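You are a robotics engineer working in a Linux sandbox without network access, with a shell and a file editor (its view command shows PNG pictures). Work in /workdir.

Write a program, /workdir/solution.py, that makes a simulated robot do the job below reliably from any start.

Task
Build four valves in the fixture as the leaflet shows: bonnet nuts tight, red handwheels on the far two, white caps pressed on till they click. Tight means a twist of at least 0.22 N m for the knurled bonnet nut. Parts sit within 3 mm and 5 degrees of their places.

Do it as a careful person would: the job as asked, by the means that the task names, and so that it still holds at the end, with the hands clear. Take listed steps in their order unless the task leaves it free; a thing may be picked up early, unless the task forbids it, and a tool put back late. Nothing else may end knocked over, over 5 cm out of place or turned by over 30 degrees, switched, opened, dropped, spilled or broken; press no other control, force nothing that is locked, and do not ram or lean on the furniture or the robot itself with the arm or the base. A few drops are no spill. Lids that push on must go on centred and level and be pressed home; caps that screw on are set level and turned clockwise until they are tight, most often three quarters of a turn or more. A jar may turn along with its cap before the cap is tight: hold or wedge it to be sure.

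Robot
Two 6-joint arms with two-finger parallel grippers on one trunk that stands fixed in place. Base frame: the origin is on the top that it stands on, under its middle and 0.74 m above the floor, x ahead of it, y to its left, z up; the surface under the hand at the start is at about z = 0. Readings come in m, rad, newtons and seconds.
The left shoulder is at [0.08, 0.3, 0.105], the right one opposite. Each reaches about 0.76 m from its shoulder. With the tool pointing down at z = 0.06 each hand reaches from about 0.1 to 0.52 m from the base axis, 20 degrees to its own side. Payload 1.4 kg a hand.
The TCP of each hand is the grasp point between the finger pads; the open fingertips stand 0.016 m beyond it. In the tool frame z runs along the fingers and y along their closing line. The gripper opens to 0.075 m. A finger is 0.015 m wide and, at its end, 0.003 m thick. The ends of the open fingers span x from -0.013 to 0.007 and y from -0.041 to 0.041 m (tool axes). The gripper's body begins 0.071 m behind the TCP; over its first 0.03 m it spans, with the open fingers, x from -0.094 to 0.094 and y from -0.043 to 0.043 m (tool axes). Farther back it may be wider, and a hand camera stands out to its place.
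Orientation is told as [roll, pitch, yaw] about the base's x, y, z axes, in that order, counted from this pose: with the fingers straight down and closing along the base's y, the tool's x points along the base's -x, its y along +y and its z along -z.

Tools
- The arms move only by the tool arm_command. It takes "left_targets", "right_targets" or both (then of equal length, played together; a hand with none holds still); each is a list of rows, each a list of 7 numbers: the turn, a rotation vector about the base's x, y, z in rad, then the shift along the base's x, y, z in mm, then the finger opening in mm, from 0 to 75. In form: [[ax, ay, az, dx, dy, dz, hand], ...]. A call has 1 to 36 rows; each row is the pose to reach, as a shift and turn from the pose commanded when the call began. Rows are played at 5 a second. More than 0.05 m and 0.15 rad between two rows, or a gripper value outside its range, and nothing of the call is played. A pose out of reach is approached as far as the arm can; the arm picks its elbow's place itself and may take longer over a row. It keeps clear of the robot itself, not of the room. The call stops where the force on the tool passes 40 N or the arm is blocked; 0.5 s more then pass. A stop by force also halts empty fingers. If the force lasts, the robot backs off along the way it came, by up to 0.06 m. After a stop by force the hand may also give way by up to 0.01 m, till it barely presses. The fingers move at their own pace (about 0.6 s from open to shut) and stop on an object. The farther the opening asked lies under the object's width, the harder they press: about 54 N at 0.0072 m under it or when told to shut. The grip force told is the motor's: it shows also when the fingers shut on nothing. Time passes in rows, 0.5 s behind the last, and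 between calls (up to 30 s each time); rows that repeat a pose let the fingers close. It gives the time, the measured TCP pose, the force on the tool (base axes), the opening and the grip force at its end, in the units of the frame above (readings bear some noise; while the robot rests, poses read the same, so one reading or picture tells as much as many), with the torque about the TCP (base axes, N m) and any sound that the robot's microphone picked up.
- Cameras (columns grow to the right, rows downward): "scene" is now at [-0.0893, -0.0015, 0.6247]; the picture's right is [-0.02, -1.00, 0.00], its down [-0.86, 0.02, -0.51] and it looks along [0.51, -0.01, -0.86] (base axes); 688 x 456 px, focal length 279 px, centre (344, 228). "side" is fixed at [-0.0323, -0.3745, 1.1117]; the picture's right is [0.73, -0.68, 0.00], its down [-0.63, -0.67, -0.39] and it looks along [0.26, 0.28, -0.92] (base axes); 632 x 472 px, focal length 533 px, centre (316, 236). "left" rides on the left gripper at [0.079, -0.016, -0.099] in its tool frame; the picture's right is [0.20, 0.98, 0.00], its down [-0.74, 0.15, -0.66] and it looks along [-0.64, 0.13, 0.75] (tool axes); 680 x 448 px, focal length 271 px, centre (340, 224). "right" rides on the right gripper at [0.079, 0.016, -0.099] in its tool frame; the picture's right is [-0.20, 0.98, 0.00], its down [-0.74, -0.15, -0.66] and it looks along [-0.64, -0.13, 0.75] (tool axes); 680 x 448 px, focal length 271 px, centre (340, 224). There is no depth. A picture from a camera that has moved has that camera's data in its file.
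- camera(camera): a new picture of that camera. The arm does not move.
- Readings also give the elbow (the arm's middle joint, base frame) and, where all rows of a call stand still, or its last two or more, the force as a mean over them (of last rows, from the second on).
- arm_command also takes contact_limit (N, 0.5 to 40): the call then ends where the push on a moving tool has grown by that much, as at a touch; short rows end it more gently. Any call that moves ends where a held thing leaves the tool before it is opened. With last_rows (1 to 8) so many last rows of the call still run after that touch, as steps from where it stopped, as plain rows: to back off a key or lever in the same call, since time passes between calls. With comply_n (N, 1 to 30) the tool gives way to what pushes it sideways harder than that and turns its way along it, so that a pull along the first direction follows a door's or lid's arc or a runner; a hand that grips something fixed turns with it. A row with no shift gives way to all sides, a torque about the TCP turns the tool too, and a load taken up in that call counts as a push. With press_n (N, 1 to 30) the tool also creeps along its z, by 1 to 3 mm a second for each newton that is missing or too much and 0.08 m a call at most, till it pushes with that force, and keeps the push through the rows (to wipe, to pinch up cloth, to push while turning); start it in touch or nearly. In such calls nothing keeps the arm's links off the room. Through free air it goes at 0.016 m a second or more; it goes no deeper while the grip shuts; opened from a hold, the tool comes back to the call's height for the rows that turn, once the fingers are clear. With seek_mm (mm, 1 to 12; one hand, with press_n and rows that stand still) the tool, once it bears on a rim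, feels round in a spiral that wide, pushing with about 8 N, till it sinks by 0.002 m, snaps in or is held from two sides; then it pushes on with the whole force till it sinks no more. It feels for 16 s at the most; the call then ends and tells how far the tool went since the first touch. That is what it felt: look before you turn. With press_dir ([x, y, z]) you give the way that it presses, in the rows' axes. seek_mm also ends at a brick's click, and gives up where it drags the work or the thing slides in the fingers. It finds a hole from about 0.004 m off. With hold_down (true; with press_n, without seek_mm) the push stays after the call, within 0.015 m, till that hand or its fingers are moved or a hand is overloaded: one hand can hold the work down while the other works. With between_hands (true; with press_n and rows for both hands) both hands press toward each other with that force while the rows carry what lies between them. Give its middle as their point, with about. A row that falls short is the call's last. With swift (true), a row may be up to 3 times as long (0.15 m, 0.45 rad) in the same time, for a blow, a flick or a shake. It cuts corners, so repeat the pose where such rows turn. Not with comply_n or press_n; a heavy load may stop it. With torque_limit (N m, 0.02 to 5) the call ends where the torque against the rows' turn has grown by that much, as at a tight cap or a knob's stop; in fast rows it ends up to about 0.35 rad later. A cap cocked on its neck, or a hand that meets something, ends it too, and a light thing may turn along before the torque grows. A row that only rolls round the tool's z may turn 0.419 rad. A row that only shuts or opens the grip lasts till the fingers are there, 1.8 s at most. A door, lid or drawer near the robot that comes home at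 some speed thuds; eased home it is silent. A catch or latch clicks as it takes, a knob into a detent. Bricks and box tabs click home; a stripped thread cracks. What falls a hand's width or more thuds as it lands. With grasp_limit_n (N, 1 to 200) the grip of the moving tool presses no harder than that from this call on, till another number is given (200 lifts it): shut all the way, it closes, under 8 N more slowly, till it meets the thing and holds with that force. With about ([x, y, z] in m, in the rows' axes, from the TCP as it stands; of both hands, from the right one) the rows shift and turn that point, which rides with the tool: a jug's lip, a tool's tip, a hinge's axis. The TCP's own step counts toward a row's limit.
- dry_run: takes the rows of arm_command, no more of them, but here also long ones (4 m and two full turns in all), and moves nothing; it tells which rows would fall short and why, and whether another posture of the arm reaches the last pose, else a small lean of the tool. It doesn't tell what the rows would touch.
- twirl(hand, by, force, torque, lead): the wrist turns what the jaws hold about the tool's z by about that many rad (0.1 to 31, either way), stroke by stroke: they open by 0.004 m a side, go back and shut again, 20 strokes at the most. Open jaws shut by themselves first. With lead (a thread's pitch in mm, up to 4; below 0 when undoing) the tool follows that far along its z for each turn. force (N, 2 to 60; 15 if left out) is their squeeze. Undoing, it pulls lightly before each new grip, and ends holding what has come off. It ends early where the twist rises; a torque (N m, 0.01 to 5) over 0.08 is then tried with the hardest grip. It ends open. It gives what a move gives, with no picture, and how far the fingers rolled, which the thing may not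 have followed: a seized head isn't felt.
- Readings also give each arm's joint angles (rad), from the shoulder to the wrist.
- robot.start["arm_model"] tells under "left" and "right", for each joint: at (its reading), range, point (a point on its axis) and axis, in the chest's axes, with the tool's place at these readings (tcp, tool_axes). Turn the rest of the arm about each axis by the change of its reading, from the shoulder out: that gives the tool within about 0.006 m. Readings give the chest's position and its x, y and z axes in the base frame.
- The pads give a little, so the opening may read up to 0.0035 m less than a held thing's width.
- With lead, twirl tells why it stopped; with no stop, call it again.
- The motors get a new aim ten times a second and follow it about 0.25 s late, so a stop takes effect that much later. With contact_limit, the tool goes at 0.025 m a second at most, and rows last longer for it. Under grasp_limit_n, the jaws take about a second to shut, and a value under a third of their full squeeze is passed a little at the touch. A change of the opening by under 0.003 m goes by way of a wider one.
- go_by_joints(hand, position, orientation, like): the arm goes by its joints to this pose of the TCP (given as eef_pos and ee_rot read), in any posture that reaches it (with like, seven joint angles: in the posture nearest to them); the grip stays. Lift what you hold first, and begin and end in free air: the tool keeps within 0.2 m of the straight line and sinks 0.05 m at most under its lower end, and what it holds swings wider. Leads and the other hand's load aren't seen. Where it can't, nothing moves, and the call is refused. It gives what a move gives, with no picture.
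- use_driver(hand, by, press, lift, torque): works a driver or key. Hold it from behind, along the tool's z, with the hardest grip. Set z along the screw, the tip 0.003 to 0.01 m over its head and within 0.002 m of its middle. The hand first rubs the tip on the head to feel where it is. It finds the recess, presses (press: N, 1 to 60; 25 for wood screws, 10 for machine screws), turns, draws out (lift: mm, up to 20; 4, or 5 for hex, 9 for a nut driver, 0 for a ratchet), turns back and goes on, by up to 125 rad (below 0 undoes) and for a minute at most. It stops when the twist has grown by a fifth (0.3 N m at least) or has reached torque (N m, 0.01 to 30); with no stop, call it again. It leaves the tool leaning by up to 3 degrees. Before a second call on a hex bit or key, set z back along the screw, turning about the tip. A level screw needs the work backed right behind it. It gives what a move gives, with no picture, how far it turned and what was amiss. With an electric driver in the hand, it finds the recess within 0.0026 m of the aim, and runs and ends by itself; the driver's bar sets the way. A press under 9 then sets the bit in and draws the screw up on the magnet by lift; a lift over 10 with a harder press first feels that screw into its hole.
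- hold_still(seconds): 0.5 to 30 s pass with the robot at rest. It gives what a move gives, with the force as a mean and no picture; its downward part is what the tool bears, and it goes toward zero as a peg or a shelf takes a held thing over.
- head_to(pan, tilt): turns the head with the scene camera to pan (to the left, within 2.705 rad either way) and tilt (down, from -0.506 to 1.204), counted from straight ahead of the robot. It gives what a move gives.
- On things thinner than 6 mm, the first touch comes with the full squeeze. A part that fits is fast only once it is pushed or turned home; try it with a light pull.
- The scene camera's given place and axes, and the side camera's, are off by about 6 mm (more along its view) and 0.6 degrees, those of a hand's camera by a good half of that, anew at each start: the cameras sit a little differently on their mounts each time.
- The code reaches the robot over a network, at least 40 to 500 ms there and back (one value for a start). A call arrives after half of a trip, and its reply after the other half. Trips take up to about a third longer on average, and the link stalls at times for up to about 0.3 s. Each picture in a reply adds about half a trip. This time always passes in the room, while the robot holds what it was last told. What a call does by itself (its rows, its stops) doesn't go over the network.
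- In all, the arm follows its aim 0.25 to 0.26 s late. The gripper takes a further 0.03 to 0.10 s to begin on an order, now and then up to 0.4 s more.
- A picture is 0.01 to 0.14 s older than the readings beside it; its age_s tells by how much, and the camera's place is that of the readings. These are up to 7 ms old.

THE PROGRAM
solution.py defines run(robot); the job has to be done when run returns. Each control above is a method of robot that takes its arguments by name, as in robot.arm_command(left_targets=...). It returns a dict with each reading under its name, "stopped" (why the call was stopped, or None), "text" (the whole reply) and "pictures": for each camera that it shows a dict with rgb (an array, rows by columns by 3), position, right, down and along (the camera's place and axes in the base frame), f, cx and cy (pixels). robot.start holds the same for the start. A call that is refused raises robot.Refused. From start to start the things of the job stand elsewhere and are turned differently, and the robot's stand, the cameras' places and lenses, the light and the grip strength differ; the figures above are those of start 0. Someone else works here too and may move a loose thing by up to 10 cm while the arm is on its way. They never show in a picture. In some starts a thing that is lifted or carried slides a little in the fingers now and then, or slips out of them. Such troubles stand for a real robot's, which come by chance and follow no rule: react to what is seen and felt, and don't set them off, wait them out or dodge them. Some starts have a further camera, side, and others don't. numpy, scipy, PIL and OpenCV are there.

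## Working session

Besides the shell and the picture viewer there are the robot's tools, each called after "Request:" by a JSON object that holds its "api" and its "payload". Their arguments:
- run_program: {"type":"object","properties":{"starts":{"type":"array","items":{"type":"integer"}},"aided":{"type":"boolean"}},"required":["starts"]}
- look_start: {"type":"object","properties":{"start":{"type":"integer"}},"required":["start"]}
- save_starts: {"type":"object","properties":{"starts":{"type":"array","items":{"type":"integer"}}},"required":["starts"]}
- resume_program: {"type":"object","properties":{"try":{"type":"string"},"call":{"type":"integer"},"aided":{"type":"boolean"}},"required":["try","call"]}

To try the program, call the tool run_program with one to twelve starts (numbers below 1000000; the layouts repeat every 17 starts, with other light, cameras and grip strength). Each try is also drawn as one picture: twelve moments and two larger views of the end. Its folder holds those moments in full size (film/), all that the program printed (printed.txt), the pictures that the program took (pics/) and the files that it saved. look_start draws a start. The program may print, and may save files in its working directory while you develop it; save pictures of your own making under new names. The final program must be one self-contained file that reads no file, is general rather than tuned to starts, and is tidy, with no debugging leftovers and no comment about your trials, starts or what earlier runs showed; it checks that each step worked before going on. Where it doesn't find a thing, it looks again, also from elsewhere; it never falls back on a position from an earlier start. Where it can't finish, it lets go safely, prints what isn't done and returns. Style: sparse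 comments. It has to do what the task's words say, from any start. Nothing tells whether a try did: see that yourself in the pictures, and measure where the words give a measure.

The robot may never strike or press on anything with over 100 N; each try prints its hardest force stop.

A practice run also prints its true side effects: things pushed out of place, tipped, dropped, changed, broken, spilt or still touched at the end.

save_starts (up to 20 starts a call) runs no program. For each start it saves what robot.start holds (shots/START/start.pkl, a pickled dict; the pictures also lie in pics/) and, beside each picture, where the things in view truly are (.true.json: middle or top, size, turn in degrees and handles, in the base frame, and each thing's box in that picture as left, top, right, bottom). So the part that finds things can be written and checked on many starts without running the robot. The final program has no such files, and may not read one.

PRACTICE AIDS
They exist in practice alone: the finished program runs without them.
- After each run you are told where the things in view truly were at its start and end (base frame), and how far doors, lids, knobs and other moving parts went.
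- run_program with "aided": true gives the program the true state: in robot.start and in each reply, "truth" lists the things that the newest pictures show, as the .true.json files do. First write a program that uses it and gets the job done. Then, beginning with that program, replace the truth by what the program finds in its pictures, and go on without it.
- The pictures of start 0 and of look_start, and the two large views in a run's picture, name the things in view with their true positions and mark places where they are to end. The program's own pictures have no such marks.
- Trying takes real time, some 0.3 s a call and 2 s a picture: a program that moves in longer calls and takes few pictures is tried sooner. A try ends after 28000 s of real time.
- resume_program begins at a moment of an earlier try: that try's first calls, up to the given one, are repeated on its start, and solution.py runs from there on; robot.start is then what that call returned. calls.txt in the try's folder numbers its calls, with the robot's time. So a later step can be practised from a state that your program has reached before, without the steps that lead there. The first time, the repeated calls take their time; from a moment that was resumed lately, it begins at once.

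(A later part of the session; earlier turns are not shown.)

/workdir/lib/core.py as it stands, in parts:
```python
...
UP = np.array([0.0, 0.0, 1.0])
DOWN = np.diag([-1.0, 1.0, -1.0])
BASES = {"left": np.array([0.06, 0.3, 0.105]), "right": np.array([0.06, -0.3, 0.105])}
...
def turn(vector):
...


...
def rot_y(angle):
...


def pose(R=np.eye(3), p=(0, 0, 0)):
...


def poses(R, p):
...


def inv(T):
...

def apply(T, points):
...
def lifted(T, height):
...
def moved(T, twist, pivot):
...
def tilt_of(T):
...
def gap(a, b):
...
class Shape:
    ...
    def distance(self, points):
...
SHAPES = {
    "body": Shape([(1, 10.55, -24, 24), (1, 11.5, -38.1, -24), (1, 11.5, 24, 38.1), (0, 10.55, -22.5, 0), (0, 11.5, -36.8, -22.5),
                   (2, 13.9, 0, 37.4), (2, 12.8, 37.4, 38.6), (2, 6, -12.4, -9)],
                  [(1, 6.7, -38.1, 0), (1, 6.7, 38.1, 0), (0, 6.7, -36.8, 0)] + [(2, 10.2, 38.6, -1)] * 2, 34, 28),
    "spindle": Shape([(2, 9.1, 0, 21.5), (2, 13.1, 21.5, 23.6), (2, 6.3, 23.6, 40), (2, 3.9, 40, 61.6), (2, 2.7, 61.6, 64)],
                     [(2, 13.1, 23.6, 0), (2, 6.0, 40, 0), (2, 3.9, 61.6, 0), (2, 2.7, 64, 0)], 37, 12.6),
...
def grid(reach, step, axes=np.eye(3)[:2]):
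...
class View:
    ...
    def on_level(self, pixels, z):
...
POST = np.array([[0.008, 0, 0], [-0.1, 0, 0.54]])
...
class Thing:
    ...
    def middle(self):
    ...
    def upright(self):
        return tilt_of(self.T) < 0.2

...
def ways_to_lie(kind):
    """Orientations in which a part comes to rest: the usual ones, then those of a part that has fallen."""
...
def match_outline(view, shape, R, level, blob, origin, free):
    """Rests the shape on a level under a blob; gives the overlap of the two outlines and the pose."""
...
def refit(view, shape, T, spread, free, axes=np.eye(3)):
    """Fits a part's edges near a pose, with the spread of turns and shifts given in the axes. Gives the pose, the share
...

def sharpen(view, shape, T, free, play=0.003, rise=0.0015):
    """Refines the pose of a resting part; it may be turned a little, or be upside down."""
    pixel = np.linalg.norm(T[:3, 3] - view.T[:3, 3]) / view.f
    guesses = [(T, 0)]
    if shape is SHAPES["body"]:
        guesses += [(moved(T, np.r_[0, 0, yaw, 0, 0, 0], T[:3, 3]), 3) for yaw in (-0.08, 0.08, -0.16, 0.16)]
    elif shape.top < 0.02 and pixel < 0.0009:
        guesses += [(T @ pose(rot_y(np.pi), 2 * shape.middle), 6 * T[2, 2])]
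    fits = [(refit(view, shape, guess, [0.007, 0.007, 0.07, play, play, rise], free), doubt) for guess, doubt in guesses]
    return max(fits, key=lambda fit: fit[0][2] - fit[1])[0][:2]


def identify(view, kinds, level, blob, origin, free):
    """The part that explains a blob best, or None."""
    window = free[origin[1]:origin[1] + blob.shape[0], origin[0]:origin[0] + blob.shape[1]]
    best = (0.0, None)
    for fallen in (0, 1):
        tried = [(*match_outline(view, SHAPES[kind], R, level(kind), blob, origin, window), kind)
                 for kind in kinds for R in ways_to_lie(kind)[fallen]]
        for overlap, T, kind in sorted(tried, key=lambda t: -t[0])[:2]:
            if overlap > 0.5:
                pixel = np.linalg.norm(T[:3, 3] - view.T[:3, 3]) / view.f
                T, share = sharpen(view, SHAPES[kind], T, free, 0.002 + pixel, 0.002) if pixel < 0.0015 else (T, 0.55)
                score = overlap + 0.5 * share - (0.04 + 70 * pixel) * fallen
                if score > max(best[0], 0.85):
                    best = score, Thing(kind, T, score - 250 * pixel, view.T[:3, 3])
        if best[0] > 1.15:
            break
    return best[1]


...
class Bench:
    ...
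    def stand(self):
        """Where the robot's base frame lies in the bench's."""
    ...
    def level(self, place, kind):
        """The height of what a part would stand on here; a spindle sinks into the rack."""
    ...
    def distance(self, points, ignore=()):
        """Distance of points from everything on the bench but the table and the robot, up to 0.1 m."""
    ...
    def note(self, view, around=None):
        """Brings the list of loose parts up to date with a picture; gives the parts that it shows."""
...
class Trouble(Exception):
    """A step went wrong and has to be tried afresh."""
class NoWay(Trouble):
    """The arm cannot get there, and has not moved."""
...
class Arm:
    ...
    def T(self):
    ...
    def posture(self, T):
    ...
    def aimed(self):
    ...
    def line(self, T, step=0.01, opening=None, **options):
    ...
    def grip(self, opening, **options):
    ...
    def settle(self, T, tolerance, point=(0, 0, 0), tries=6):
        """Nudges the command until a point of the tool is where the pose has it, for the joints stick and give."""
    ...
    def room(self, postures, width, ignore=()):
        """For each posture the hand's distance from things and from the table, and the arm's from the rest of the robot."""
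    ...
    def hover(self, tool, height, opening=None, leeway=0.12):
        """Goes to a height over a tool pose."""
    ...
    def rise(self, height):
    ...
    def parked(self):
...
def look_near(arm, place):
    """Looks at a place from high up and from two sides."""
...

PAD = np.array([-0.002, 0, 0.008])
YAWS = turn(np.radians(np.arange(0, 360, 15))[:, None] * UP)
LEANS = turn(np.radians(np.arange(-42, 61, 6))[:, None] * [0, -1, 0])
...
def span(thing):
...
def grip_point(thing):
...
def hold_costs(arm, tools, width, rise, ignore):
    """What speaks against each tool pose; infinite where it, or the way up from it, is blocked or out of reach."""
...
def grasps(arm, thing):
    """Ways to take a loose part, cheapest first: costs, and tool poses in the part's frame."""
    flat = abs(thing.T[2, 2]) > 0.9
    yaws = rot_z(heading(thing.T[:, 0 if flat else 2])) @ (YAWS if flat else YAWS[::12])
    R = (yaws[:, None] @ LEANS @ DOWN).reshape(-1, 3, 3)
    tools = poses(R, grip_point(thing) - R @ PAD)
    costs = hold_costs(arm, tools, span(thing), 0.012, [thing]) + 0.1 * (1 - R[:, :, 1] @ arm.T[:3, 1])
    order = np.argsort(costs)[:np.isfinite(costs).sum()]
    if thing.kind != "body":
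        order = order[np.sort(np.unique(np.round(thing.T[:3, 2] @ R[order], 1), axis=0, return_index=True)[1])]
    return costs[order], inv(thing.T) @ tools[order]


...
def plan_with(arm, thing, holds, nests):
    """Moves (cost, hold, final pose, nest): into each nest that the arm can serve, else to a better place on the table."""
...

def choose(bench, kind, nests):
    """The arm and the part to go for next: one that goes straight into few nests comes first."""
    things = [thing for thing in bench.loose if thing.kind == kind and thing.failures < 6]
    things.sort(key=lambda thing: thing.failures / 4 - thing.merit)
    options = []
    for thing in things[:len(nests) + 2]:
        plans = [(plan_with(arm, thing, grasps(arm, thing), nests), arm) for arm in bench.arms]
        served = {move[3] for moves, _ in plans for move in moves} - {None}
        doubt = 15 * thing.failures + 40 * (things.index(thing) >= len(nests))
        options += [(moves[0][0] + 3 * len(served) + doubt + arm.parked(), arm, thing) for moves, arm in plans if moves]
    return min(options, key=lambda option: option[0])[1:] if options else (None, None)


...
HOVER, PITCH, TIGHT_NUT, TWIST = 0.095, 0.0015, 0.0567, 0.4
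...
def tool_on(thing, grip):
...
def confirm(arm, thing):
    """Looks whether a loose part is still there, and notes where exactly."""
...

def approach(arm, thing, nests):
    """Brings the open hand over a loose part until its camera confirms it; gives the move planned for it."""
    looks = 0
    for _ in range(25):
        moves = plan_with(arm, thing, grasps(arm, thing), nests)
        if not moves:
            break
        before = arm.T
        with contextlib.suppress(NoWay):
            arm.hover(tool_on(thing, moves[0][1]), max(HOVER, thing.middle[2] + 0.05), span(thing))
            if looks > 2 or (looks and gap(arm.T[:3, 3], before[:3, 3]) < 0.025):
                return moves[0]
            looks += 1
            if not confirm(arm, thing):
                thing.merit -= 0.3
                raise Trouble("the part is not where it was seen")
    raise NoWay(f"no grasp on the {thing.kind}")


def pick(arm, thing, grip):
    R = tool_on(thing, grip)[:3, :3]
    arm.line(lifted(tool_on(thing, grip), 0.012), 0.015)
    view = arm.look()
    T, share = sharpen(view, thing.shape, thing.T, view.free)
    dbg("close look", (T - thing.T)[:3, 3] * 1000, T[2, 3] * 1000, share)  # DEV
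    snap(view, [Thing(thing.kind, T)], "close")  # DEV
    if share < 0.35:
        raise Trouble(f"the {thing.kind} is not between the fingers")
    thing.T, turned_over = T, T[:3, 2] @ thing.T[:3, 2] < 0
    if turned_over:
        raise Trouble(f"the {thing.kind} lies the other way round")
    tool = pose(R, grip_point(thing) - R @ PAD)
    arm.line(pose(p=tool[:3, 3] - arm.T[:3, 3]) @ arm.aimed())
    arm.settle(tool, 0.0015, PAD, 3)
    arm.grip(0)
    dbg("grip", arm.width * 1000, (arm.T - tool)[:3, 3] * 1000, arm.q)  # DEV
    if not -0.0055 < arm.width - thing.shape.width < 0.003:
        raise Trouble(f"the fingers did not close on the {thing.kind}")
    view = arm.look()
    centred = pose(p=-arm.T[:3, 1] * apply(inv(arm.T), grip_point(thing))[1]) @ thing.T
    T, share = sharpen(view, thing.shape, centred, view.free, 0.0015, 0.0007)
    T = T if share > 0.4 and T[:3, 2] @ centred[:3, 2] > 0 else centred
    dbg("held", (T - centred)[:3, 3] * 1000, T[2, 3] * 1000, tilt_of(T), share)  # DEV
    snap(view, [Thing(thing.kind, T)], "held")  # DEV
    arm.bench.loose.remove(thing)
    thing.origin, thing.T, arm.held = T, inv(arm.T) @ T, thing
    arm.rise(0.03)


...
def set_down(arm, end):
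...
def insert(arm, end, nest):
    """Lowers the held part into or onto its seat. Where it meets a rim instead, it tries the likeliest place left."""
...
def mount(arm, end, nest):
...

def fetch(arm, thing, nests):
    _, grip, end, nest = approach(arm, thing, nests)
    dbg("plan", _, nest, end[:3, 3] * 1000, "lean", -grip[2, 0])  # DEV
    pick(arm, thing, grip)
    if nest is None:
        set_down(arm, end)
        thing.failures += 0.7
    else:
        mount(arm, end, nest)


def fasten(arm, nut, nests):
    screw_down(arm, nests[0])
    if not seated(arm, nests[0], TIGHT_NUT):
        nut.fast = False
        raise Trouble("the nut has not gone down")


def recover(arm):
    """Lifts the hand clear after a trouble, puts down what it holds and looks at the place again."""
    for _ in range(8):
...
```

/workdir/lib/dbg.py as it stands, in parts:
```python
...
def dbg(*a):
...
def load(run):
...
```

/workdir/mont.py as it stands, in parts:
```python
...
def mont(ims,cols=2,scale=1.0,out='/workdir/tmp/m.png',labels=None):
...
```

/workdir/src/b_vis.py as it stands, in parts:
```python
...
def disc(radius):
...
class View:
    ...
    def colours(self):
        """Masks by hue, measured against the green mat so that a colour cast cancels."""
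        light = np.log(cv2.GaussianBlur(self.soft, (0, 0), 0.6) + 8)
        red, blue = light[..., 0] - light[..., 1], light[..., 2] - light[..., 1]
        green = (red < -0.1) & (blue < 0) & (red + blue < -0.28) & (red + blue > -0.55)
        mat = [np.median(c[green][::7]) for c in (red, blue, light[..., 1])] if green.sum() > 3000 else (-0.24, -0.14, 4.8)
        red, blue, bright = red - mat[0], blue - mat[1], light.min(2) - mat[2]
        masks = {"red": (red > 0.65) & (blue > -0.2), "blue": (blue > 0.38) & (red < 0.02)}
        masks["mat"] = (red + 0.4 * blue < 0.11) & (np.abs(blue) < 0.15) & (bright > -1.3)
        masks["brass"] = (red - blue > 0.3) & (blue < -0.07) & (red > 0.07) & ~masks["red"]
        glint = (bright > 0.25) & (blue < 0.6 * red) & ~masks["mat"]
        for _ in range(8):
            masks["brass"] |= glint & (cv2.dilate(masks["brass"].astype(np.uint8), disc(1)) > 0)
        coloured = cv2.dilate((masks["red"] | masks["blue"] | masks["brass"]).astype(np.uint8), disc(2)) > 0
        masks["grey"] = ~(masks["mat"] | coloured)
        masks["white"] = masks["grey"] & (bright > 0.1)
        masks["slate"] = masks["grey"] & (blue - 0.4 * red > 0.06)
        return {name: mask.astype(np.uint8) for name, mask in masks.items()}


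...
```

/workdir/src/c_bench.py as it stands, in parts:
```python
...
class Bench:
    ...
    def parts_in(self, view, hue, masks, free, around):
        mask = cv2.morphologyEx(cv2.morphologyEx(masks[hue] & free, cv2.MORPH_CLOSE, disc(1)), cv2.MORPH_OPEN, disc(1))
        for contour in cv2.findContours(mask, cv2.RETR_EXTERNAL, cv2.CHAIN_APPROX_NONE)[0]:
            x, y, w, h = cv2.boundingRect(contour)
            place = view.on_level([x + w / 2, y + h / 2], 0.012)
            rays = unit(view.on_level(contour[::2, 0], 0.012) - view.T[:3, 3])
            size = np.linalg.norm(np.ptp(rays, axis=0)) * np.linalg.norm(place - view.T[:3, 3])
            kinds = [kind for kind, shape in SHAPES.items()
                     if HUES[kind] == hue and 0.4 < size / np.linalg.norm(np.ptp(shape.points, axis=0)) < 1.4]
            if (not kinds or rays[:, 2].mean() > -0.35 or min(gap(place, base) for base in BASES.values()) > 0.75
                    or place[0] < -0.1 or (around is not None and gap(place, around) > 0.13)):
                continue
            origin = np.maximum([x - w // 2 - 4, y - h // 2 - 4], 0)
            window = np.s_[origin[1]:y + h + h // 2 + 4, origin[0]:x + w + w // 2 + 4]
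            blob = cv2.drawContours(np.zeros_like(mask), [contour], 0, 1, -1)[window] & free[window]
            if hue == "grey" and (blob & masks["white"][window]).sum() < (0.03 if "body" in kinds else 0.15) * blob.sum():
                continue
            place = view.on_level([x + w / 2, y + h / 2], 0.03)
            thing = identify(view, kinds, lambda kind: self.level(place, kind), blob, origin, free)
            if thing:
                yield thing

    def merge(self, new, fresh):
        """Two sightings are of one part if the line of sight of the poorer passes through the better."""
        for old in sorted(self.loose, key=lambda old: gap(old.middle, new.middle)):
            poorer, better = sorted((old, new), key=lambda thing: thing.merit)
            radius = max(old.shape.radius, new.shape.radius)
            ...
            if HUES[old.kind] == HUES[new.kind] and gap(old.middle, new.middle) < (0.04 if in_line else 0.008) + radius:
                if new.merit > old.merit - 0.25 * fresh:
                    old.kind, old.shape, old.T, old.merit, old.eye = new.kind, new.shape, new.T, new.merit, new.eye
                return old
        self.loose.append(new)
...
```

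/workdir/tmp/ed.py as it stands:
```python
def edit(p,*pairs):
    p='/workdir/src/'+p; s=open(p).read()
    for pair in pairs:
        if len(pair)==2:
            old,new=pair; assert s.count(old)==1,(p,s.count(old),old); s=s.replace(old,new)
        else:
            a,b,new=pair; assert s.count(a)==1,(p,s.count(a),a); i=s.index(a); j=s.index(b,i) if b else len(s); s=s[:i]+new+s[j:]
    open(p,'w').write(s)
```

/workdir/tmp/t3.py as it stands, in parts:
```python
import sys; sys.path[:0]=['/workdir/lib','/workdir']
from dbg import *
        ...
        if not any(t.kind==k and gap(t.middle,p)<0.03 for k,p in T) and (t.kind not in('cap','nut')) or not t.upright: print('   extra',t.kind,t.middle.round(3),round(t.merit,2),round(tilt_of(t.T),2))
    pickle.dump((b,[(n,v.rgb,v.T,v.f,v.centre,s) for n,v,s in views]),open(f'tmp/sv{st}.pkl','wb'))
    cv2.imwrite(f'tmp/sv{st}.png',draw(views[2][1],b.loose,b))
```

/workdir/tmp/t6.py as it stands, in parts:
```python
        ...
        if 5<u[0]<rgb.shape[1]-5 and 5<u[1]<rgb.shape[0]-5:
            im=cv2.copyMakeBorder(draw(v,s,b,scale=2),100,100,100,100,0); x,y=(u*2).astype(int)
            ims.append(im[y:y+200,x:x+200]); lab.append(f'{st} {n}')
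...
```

View /workdir/tmp/m.png

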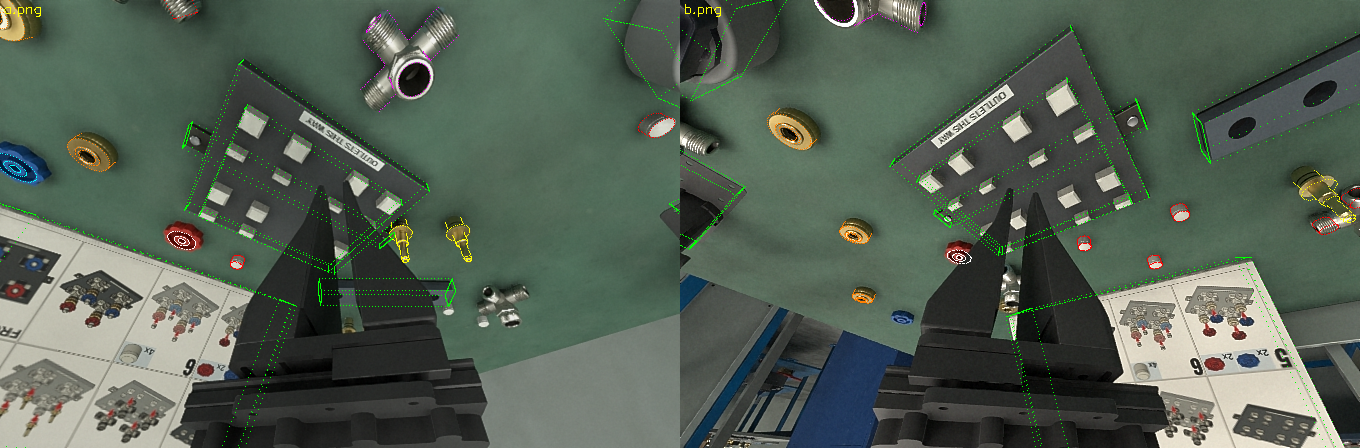

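```bash
cd /workdir; python3 - <<'E'
import sys; sys.path.insert(0,'/workdir/tmp')
from ed import edit
edit('c_bench.py',
 ('''                if new.merit > old.merit - 0.25 * fresh:
''','''                fragment = new.shape.radius < old.shape.radius / 2
                if new.merit > old.merit - 0.25 * fresh + 0.6 * fragment:
'''),
 ('''        mask = cv2.morphologyEx(cv2.morphologyEx(masks[hue] & free, cv2.MORPH_CLOSE, disc(1)), cv2.MORPH_OPEN, disc(1))
''','''        mask = cv2.morphologyEx(masks[hue] & free, cv2.MORPH_CLOSE, disc(5 if hue == "brass" else 1)) & (1 - masks["mat"] | masks["dark"])
        mask = cv2.morphologyEx(cv2.morphologyEx(mask, cv2.MORPH_CLOSE, disc(1)), cv2.MORPH_OPEN, disc(1))
'''))
edit('b_vis.py',('''        masks["white"] = masks["grey"] & (bright > 0.1)
''','''        masks["white"], masks["dark"] = masks["grey"] & (bright > 0.1), bright < -0.7
'''))
E
python3 build.py; sed -i 's/scale=2),100,100,100,100,0); x,y=(u\*2)/scale=3),100,100,100,100,0); x,y=(u*3)/' tmp/t6.py; (python3 tmp/t3.py 3 1 > tmp/o1.txt 2>&1 &  python3 tmp/t3.py 10 16 > tmp/o2.txt 2>&1; wait); cat tmp/o1.txt tmp/o2.txt; python3 tmp/t6.py 3 0.136,0.178 10 0.031,-0.137 16 0.42,0.029
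```

```text
3 rack 1 True [4, 3, 4, 2, 2, 4]
   missed spindle [0.136 0.178 0.015]
   extra spindle [0.2   0.373 0.032] 1.13 0.0
1 rack 1 True [4, 2, 4, 2, 2, 4]
   missed spindle [0.22  0.519 0.032]
   missed spindle [0.279 0.539 0.032]
10 rack 1 True [2, 4, 4, 1, 2, 4]
   missed red wheel [ 0.378 -0.684  0.007]
   missed body [ 0.155 -0.418  0.025]
   missed body [ 0.127 -0.532  0.025]
   extra spindle [ 0.031 -0.137  0.015] 0.42 1.38
16 rack 1 True [3, 4, 3, 1, 2, 4]
   missed red wheel [ 0.287 -0.62   0.007]
   missed body [ 0.119 -0.451  0.025]
3 11
10 3
16 12
```

View /workdir/tmp/m.png

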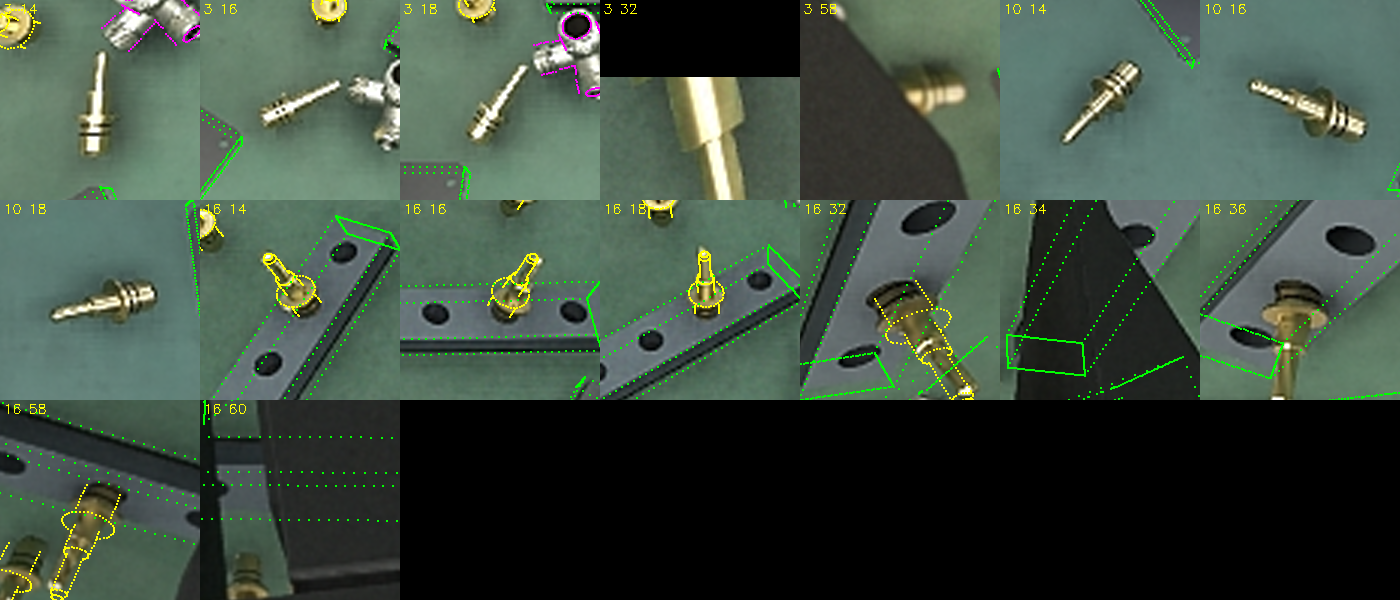

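```bash
cd /workdir; python3 - <<'E'
import sys; sys.path.insert(0,'/workdir/tmp')
from ed import edit
edit('c_bench.py',
 ('        return tilt_of(self.T) < 0.2','        return tilt_of(self.T) < 0.35'),
 ('def sharpen(','def identify','''def sharpen(view, shape, T, free, play=0.003, rise=0.0015):
    """Refines the pose of a resting part; it may be turned a little, lean in the rack or be upside down."""
    pixel = np.linalg.norm(T[:3, 3] - view.T[:3, 3]) / view.f
    turns, lean = [], 0.007
    if shape is SHAPES["body"]:
        turns = np.outer([-0.08, 0.08, -0.16, 0.16], UP)
    elif shape is SHAPES["spindle"] and 0.08 - 25 * T[2, 3] < tilt_of(T) < 0.5:
        turns, lean = grid(0.14, 0.14), 0.05
    guesses = [(T, 0)] + [(moved(T, np.r_[vector, 0, 0, 0], T[:3, 3]), 3) for vector in turns]
    if shape.top < 0.02 and pixel < 0.0009:
        guesses += [(T @ pose(rot_y(np.pi), 2 * shape.middle), 6 * T[2, 2])]
    fits = [(refit(view, shape, guess, [lean, lean, 0.07, play, play, rise], free), doubt) for guess, doubt in guesses]
    return max(fits, key=lambda fit: fit[0][2] - fit[1])[0][:2]


'''),
 ('''                score = overlap + 0.5 * share - (0.04 + 70 * pixel) * fallen
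                if score > max(best[0], 0.85):
''','''                score = overlap + 0.5 * share - (0.04 + 70 * pixel) * fallen
                if score > best[0] and overlap + 0.5 * share > 0.85 + 0.05 * fallen:
'''))
edit('f_plan.py',
 ('PAD = np.array([-0.002, 0, 0.008])\n','PAD, FINGERTIP = np.array([-0.002, 0, 0.008]), np.array([0, 0, 0.016])\n'),
 ('''+ 0.1 * (1 - R[:, :, 1] @ arm.T[:3, 1])
''','''+ 0.1 * (1 - R[:, :, 1] @ arm.T[:3, 1])
    costs += (R[:, :, 1] @ thing.T[:3, 2] / 0.1) ** 2
'''),
 ('def choose(bench',None,'''def best_push(arm, thing):
    """A push with shut fingers that gets a part out of a cramped place: cost, first and last tool pose."""
    R = (YAWS[::2, None, None] @ LEANS[1::3, None] @ turn(np.outer([-0.28, 0, 0.28], [1, 0, 0])) @ DOWN).reshape(-1, 3, 3)
    centre, pushes = apply(thing.T, UP * min(thing.shape.grip, 0.02)) * [1, 1, 0] + 0.007 * UP, [(np.inf, None, None)]
    for way in YAWS[::2, :, 0]:
        track = centre + np.outer([0.02, 0.04, 0.06], way)
        if arm.bench.distance(track, [thing]).min() > thing.shape.radius:
            back = ((apply(thing.T, thing.shape.points) - centre) @ way).min() - 0.014
            ends = [poses(R, centre + way * (back + length) - R @ FINGERTIP) for length in (0, 0.07)]
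            costs = sum(hold_costs(arm, tools, 0.0, 0.03, [thing]) for tools in ends)
            costs += ((gap([*BASES.values(), POST[0]], track[-1]).min() - 0.3) / 0.025) ** 2
            pushes.append((costs.min(), *(tools[costs.argmin()] for tools in ends)))
    return min(pushes, key=lambda push: push[0])


def choose(bench, kind, nests):
    """The arm and the part to go for next: one that goes straight into few nests comes first."""
    things = [thing for thing in bench.loose if thing.kind == kind and thing.failures < 6]
    things.sort(key=lambda thing: thing.failures / 4 - thing.merit)
    options = []
    for thing in things[:len(nests) + 2]:
        plans = [(plan_with(arm, thing, grasps(arm, thing), nests), arm) for arm in bench.arms]
        served = {move[3] for moves, _ in plans for move in moves} - {None}
        doubt = 15 * thing.failures + 40 * (things.index(thing) >= len(nests))
        options += [(moves[0][0] + 3 * len(served) + doubt + arm.parked(), arm, thing) for moves, arm in plans if moves]
    options = options or [(best_push(arm, thing)[0], arm, thing) for thing in things[:len(nests)] for arm in bench.arms]
    return min([(np.inf, None, None)] + options, key=lambda option: option[0])[1:]
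'''))
edit('g_job.py',
 ('def approach(arm','def pick(','''def approach(arm, thing, plan):
    """Brings the hand over a loose part until its camera confirms it. The plan gives a tool pose and what else was
    chosen; its latest result is handed on."""
    looks = 0
    for _ in range(25):
        tool, *rest = plan()
        if tool is None:
            break
        before = arm.T
        with contextlib.suppress(NoWay):
            arm.hover(tool, max(HOVER, thing.middle[2] + 0.05), span(thing))
            if looks > 2 or (looks and gap(arm.T[:3, 3], before[:3, 3]) < 0.025):
                return tool, *rest
            looks += 1
            if not confirm(arm, thing):
                thing.merit, thing.failures = thing.merit - 0.3, thing.failures + 1
                raise Trouble("the part is not where it was seen")
    raise NoWay(f"no way to get at the {thing.kind}")


def push_free(arm, thing):
    first, last = approach(arm, thing, lambda: best_push(arm, thing)[1:])
    arm.grip(0.002)
    arm.line(lifted(first, 0.008))
    arm.settle(first, 0.002, FINGERTIP, 3)
    arm.line(pose(p=(last - first)[:3, 3]) @ arm.aimed(), 0.005)
    thing.T, thing.merit = pose(p=0.8 * (last - first)[:3, 3]) @ thing.T, 0.0
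    arm.rise(0.07)
    look_near(arm, thing.middle)


'''),
 ('''def pick(arm, thing, grip):
    R = tool_on(thing, grip)[:3, :3]
    arm.line(lifted(tool_on(thing, grip), 0.012), 0.015)
''','''def pick(arm, thing, tool):
    R = tool[:3, :3]
    arm.line(lifted(tool, 0.012), 0.015)
'''),
 ('''    centred = pose(p=-arm.T[:3, 1] * apply(inv(arm.T), grip_point(thing))[1]) @ thing.T
''','''    across, axis, point = arm.T[:3, 1], thing.T[:3, 2], grip_point(thing)
    centred = moved(thing.T, np.r_[np.cross(across, axis) * (across @ axis), -across * apply(inv(arm.T), point)[1]], point)
'''))
edit('h_main.py',
 ('def fetch(arm','def fasten','''def fetch(arm, thing, nests):
    """Takes a loose part into a nest, or a stage nearer to one."""
    def plan():
        moves = plan_with(arm, thing, grasps(arm, thing), nests)
        return (tool_on(thing, moves[0][1]), *moves[0][2:]) if moves else (None,)

    if plan()[0] is None:
        dbg("PUSH")  # DEV
        thing.failures += 0.7
        return push_free(arm, thing)
    tool, end, nest = approach(arm, thing, plan)
    dbg("plan", nest, end[:3, 3] * 1000, "lean", -tool[2, 0], "tilt", tilt_of(end))  # DEV
    pick(arm, thing, tool)
    if nest is None:
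        thing.failures += 0.7
        return set_down(arm, end)
    return mount(arm, end, nest)


'''))
E
python3 build.py; (python3 tmp/t3.py 3 0 1 6 > tmp/o1.txt 2>&1 &  python3 tmp/t3.py 10 16 8 13 > tmp/o2.txt 2>&1; wait); cat tmp/o1.txt tmp/o2.txt; cat > tmp/t8.py <<'E'
import sys; sys.path[:0]=['/workdir/lib','/workdir']
from dbg import *
from core import *
for st,p in ((10,(0.031,-0.137)),(0,(0.141,0.283)),(3,(0.136,0.178)),(16,(0.42,0.029))):
    b=pickle.load(open(f'tmp/sv{st}.pkl','rb'))[0]
    th=min(b.loose,key=lambda t:gap(t.middle,p)); print(st,th.kind,th.middle,th.T[:3,2])
    for a in b.arms:
        t=time.time(); c,f,l=best_push(a,th); print('  ',a.side,round(time.time()-t,1),c,f is not None and ((l-f)[:3,3],a.posture(f),np.ravel(a.room([a.posture(f)],0,[th]))))
        for m in plan_with(a,th,grasps(a,th),[0,1,2,3])[:1]: q=a.posture(tool_on(th,m[1])); print('      grasp',round(m[0]),q,np.ravel(a.room([q],span(th),[th])),m[2][:3,3],tilt_of(m[2]).round(2),a.posture(m[2]@m[1]))
E
python3 tmp/t8.py
```

```text
3 rack 1 True [4, 3, 4, 2, 2, 4]
   missed spindle [0.136 0.178 0.015]
   extra spindle [0.2   0.373 0.032] 1.13 0.0
0 rack 1 True [4, 4, 4, 2, 3, 4]
   extra blue wheel [ 0.297 -0.866  0.022] 0.15 1.57
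1 rack 1 True [4, 2, 4, 2, 2, 4]
   missed spindle [0.22  0.519 0.032]
   missed spindle [0.279 0.539 0.032]
6 rack 1 True [4, 4, 4, 2, 2, 4]
10 rack 1 True [2, 4, 4, 1, 2, 5]
   missed red wheel [ 0.378 -0.684  0.007]
   missed body [ 0.155 -0.418  0.025]
   missed body [ 0.127 -0.532  0.025]
   extra spindle [ 0.031 -0.137  0.015] 0.42 1.38
   extra cap [ 0.172 -0.392  0.008] 0.18 1.57
16 rack 1 True [3, 4, 4, 1, 2, 4]
   missed red wheel [ 0.287 -0.62   0.007]
   missed body [ 0.119 -0.451  0.025]
   extra nut [ 0.279 -0.482  0.018] 0.07 1.57
8 rack 1 True [4, 5, 4, 2, 2, 4]
   extra spindle [0.53  0.336 0.011] 0.59 1.8
13 rack 1 True [4, 4, 4, 2, 2, 5]
   extra cap [0.048 0.425 0.008] 0.11 1.57
10 spindle [ 0.031 -0.137  0.015] [-0.254  0.948  0.19 ]
   left 1.4 46.15361285900621 (array([0.07, 0.  , 0.  ]), array([-1.456,  0.499,  0.15 , -0.932, -0.375,  1.553]), array([0.04 , 0.005, 0.048]))
   right 1.5 35.731623350518014 (array([0.07, 0.  , 0.  ]), array([ 1.809, -0.435,  0.967, -0.611,  0.322,  1.319]), array([0.045, 0.006, 0.063]))
0 cap [0.143 0.287 0.007] [0. 0. 1.]
   left 2.2 69.14652416536751 (array([ 0.035, -0.061,  0.   ]), array([-0.132, -0.393,  1.02 , -0.403,  0.201,  0.715]), array([0.009, 0.007, 0.021]))
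      grasp 51 [ 0.102 -0.429  1.037 -0.465 -0.06   0.46 ] [0.005 0.005 0.022] [0.14 0.04 0.  ] 0.0 [-1.096  0.263  0.399 -0.558 -0.107  0.859]
   right 0.8 inf False
      grasp 66 [ 1.361  0.876 -0.497 -1.064  0.51   0.553] [0.002 0.002 0.014] [0.14 0.02 0.  ] 0.0 [ 1.163 -0.063  0.838 -1.374  0.598  0.716]
3 body [0.182 0.121 0.024] [-0.001  0.005  1.   ]
   left 1.0 33.83476289810818 (array([-0.035, -0.061,  0.   ]), array([-0.896, -0.481,  1.058, -0.957,  0.028, -0.687]), array([0.011, 0.005, 0.085]))
      grasp 2 [-0.936 -0.179  0.685 -0.625  0.141  0.68 ] [0.036 0.036 0.134] [0.275 0.106 0.027] 0.0 [-0.724  0.084  0.379 -0.628  0.045  0.141]
   right 0.5 34.05013356505937 (array([-0.035, -0.061,  0.   ]), array([ 1.255,  0.729, -0.363, -0.664, -0.03 , -0.188]), array([0.011, 0.006, 0.103]))
      grasp 2 [ 1.267  0.623 -0.315 -0.505  0.004 -0.133] [0.027 0.036 0.104] [ 0.275 -0.004  0.027] 0.0 [ 0.919  0.334  0.067 -0.594  0.005 -0.119]
16 spindle [0.438 0.038 0.032] [0. 0. 1.]
   left 0.4 inf False
      grasp 4 [-0.558  0.799 -0.545 -0.383  0.009  0.37 ] [0.007 0.028 0.176] [ 0.272 -0.094  0.043] 0.0 [-1.024  0.705 -0.564 -0.285 -0.063  0.049]
   right 0.3 inf False
      grasp 4 [ 0.734  0.988 -0.91  -0.335  0.055  0.061] [0.007 0.028 0.178] [ 0.271 -0.204  0.043] 0.0 [ 0.424 -0.211  0.568 -0.605  0.058  0.101]
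```

```bash
cd /workdir; cat > tmp/t9.py <<'E'
import sys; sys.path[:0]=['/workdir/lib','/workdir']
from dbg import *
from viz import *
import core
from mont import mont
ims=[];lab=[]
old=core.identify
def ident(view,kinds,level,blob,origin,free):
    r=old(view,kinds,level,blob,origin,free)
    c=view.on_level(np.argwhere(blob).mean(0)[::-1]+origin,0.02)
    if gap(c,p)<0.04:
        w=free[origin[1]:origin[1]+blob.shape[0],origin[0]:origin[0]+blob.shape[1]]
        print(n,kinds,[round(max(match_outline(view,SHAPES[k],R,level(k),blob,origin,w)[0] for R in ways_to_lie(k)[f]),2) for k in kinds for f in (0,1)],r and (r.kind,r.middle.round(3),round(r.merit,2),r.T[:3,2].round(2)))
        im=view.rgb[origin[1]:origin[1]+blob.shape[0],origin[0]:origin[0]+blob.shape[1],::-1].copy(); im[...,2]|=blob*160; im[w==0]//=2
        ims.append(cv2.resize(im,None,fx=200/max(im.shape),fy=200/max(im.shape),interpolation=0)); lab.append(n)
    return r
core.identify=ident
for st,p in zip(sys.argv[1::2],sys.argv[2::2]):
    b,views=pickle.load(open(f'tmp/sv{st}.pkl','rb')); p=np.r_[[float(x) for x in p.split(',')],0.02]; print(st,len(views),b.rack[:3,3],b.stand()[:3,3])
    for a in b.arms: a.q=a.rest
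    for n,rgb,T,f,c,s in views:
        v=View(dict(rgb=rgb,f=f,cx=c[0]+.5,cy=c[1]+.5,right=T[:3,0],down=T[:3,1],along=T[:3,2],position=T[:3,3]))
        b.note(v,p)
mont(ims,7,1,labels=lab)
E
python3 tmp/t9.py 3 0.136,0.178 10 0.031,-0.137 16 0.42,0.029
```

```text
3 11 [0.359 0.317 0.   ] [-0.006  0.003  0.   ]
14 ['spindle', 'nut'] [np.float64(0.43), np.float64(0.64), np.float64(0.45), np.float64(0.57)] ('spindle', array([0.12 , 0.19 , 0.015]), np.float64(0.12), array([-0.95,  0.25,  0.19]))
16 ['spindle', 'nut'] [np.float64(0.55), np.float64(0.41), np.float64(0.37), np.float64(0.5)] None
18 ['spindle', 'nut'] [np.float64(0.56), np.float64(0.44), np.float64(0.4), np.float64(0.54)] None
32 ['spindle', 'nut'] [np.float64(0.38), np.float64(0.61), np.float64(0.31), np.float64(0.47)] None
34 ['spindle', 'nut'] [np.float64(0.36), np.float64(0.48), np.float64(0.3), np.float64(0.37)] None
58 ['spindle', 'nut'] [np.float64(0.29), np.float64(0.54), np.float64(0.38), np.float64(0.4)] None
58 ['cap'] [np.float64(0.3), np.float64(0.34)] None
10 3 [0.353 0.02  0.   ] [-0.003 -0.001  0.   ]
14 ['spindle', 'nut'] [np.float64(0.48), np.float64(0.72), np.float64(0.43), np.float64(0.59)] ('spindle', array([ 0.032, -0.136,  0.015]), np.float64(0.37), array([-0.25,  0.95,  0.19]))
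18 ['spindle', 'nut'] [np.float64(0.68), np.float64(0.51), np.float64(0.45), np.float64(0.66)] ('spindle', array([ 0.031, -0.15 ,  0.032]), np.float64(0.5), array([0., 0., 1.]))
16 12 [0.398 0.047 0.   ] [-0.003  0.001  0.   ]
14 ['spindle', 'nut'] [np.float64(0.64), np.float64(0.67), np.float64(0.45), np.float64(0.67)] ('spindle', array([0.423, 0.028, 0.037]), np.float64(0.3), array([0., 0., 1.]))
16 ['spindle', 'nut'] [np.float64(0.61), np.float64(0.69), np.float64(0.43), np.float64(0.64)] ('spindle', array([0.422, 0.023, 0.037]), np.float64(0.27), array([0., 0., 1.]))
18 ['spindle', 'nut'] [np.float64(0.65), np.float64(0.71), np.float64(0.46), np.float64(0.67)] ('spindle', array([0.422, 0.026, 0.037]), np.float64(0.32), array([0., 0., 1.]))
32 ['spindle', 'nut'] [np.float64(0.58), np.float64(0.58), np.float64(0.36), np.float64(0.53)] ('spindle', array([0.437, 0.021, 0.032]), np.float64(0.42), array([0., 0., 1.]))
36 ['spindle', 'nut'] [np.float64(0.56), np.float64(0.68), np.float64(0.41), np.float64(0.59)] ('spindle', array([0.452, 0.005, 0.02 ]), np.float64(0.41), array([ 0.85, -0.49,  0.19]))
58 ['spindle', 'nut'] [np.float64(0.62), np.float64(0.64), np.float64(0.36), np.float64(0.54)] ('spindle', array([0.438, 0.038, 0.032]), np.float64(0.44), array([0., 0., 1.]))
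```

View /workdir/tmp/m.png

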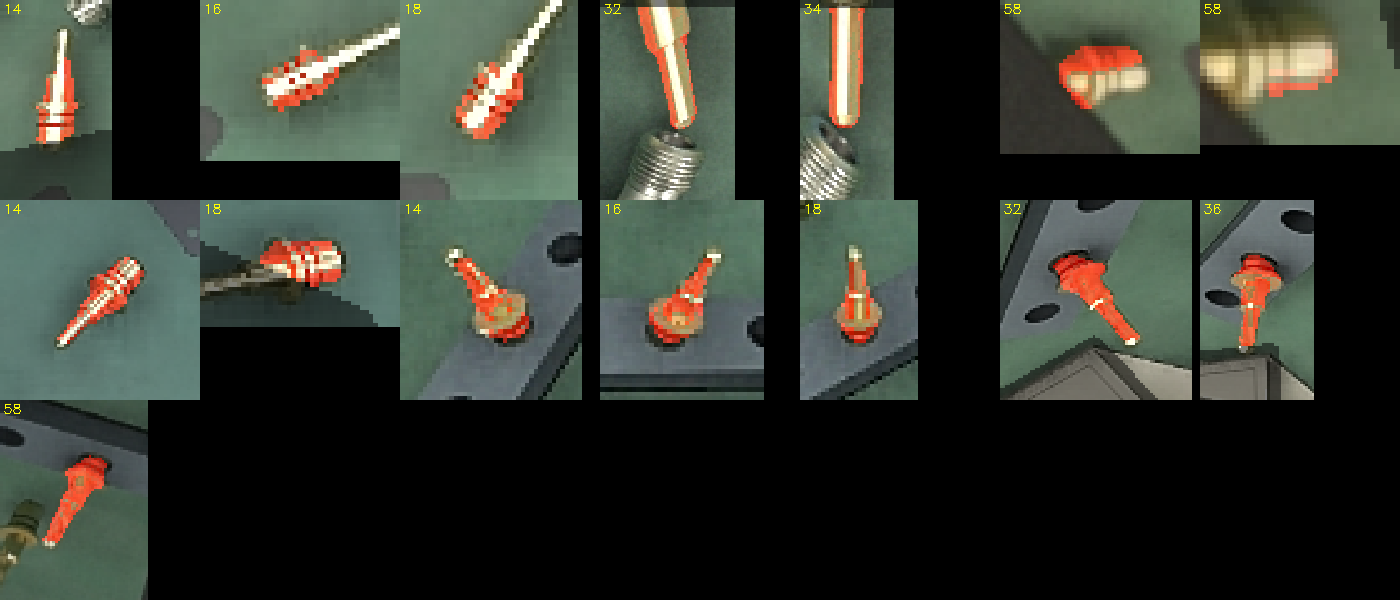

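```bash
cd /workdir; ls; wc -l src/*; cat build.py; cat tmp/stub_full.py; cat lib/dbg.py
```

```text
build.py
crop.py
lib
mont.py
pics
runs
shots
show.py
snaps.py
solution.py
src
start0
tmp
  123 src/a_kin.py
  292 src/b_vis.py
  247 src/c_bench.py
  291 src/d_arm.py
  106 src/e_survey.py
  136 src/f_plan.py
  299 src/g_job.py
  152 src/h_main.py
 1646 total
import glob,sys
src=''.join(open(f).read() for f in sorted(glob.glob('/workdir/src/*.py')))
open('/workdir/lib/core.py','w').write(src)
if 'final' in sys.argv:
    open('/workdir/solution.py','w').write(''.join(l for l in src.splitlines(True) if not l.rstrip().endswith('# DEV')))
import os; os.environ['OPENBLAS_NUM_THREADS']='1'
import sys; sys.path.insert(0,'/workdir/lib')
from dbg import *
import core
@guarded
def run(robot):
    core.run(Log(robot))
import pickle,time,sys,os,traceback
import numpy as np, cv2
np.set_printoptions(precision=3,suppress=True,linewidth=170)
S={'log':None}
def fmt(a):
    if isinstance(a,(float,np.floating)): return f'{a:.2f}'
    if isinstance(a,(list,tuple)) and a and isinstance(a[0],float): a=np.array(a)
    if isinstance(a,np.ndarray): return '['+' '.join(f'{x:.2f}' if abs(a).max()<3.2 else f'{x:.1f}' for x in a.ravel())+']'
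    return str(a)
def dbg(*a):
    line=' '.join(fmt(x) for x in a)
    if S['log'] is None:
        if S.get('echo'): print(line)
        return
    with open('trace.txt','a') as f: f.write(f"{S['log'].n} {line}\n")
def snap(view,things,tag):
    if S['log'] is None: return
    with open('snaps.pkl','ab') as f: pickle.dump((S['log'].n,tag,view.T,[(t.kind,t.T) for t in things]),f)
def checkpoint(bench):
    if S['log'] is None: return
    with open('states.pkl','ab') as f: pickle.dump((S['log'].n,pickle.dumps(bench)),f)
class Log:
    def __init__(s,robot,n=0):
        s._r=robot; s.start=robot.start; s.Refused=robot.Refused; s.n=n; S['log']=s
        s._f=open('log.pkl','wb')
        for k in range(n): pickle.dump(None,s._f)
        pickle.dump(('start',{},robot.start),s._f)
    def __getattr__(s,name):
        if name.startswith('__'): raise AttributeError(name)
        def call(**kw):
            s.n+=1
            o=getattr(s._r,name)(**kw)
            extra=[l for l in o['text'].split('\n') if not l.startswith(('left_','right_','chest','head','clock','stops so','left joints','right joints','taken'))]
            if extra: dbg('   >>',name,extra)
            pickle.dump((name,kw,{**o,'pictures':{c:{**p,'rgb':cv2.imencode('.png',np.ascontiguousarray(p['rgb']))[1]} for c,p in o.get('pictures',{}).items()}}),s._f); s._f.flush()
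            return o
        return call
    def __reduce__(s): return (type(None),())
def records(path):
    out=[]
    with open(path,'rb') as f:
        while True:
            try: out.append(pickle.load(f))
            except (EOFError,pickle.UnpicklingError): return out
class Pic(dict):
    def __getitem__(s,k):
        v=dict.__getitem__(s,k)
        return cv2.imdecode(v,1) if k=='rgb' and v.ndim<3 else v
def load(run):
    L=records(f'/workdir/runs/{run}/log.pkl')
    for r in L:
        if r: r[2]['pictures']={c:Pic(p) for c,p in r[2].get('pictures',{}).items()}
    return L
def state(run,n,robot=None):
    b=pickle.loads([s for k,s in records(f'/workdir/runs/{run}/states.pkl') if k<=n][-1])
    for a in b.arms: a.robot=robot
    return b
class Done(Exception): pass
class Replay:
    class Refused(Exception): pass
    def __init__(s,L,n=0): s.L=L; s.n=n; s.start=next(r for r in L if r)[2]
    def __getattr__(s,name):
        if name.startswith('__'): raise AttributeError(name)
        def call(**kw):
            s.n+=1
            if s.n>=len(s.L) or s.L[s.n][0]!=name: raise Done(f'{s.n} {name}')
            return s.L[s.n][2]
        return call
    def __reduce__(s): return (type(None),())
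def guarded(f):
    def run(robot):
        try: f(robot)
        except Exception as e:
            dbg(traceback.format_exc()); print('EXC',repr(e))
    return run
def truth_near(reply,p,r=0.035):
    return [(t['name'].split()[-1],t['centre'][:2],t['foot_top_z'],t['yaw'],t['tilt']) for t in reply.get('truth') or [] if np.hypot(t['centre'][0]-p[0],t['centre'][1]-p[1])<r]
```

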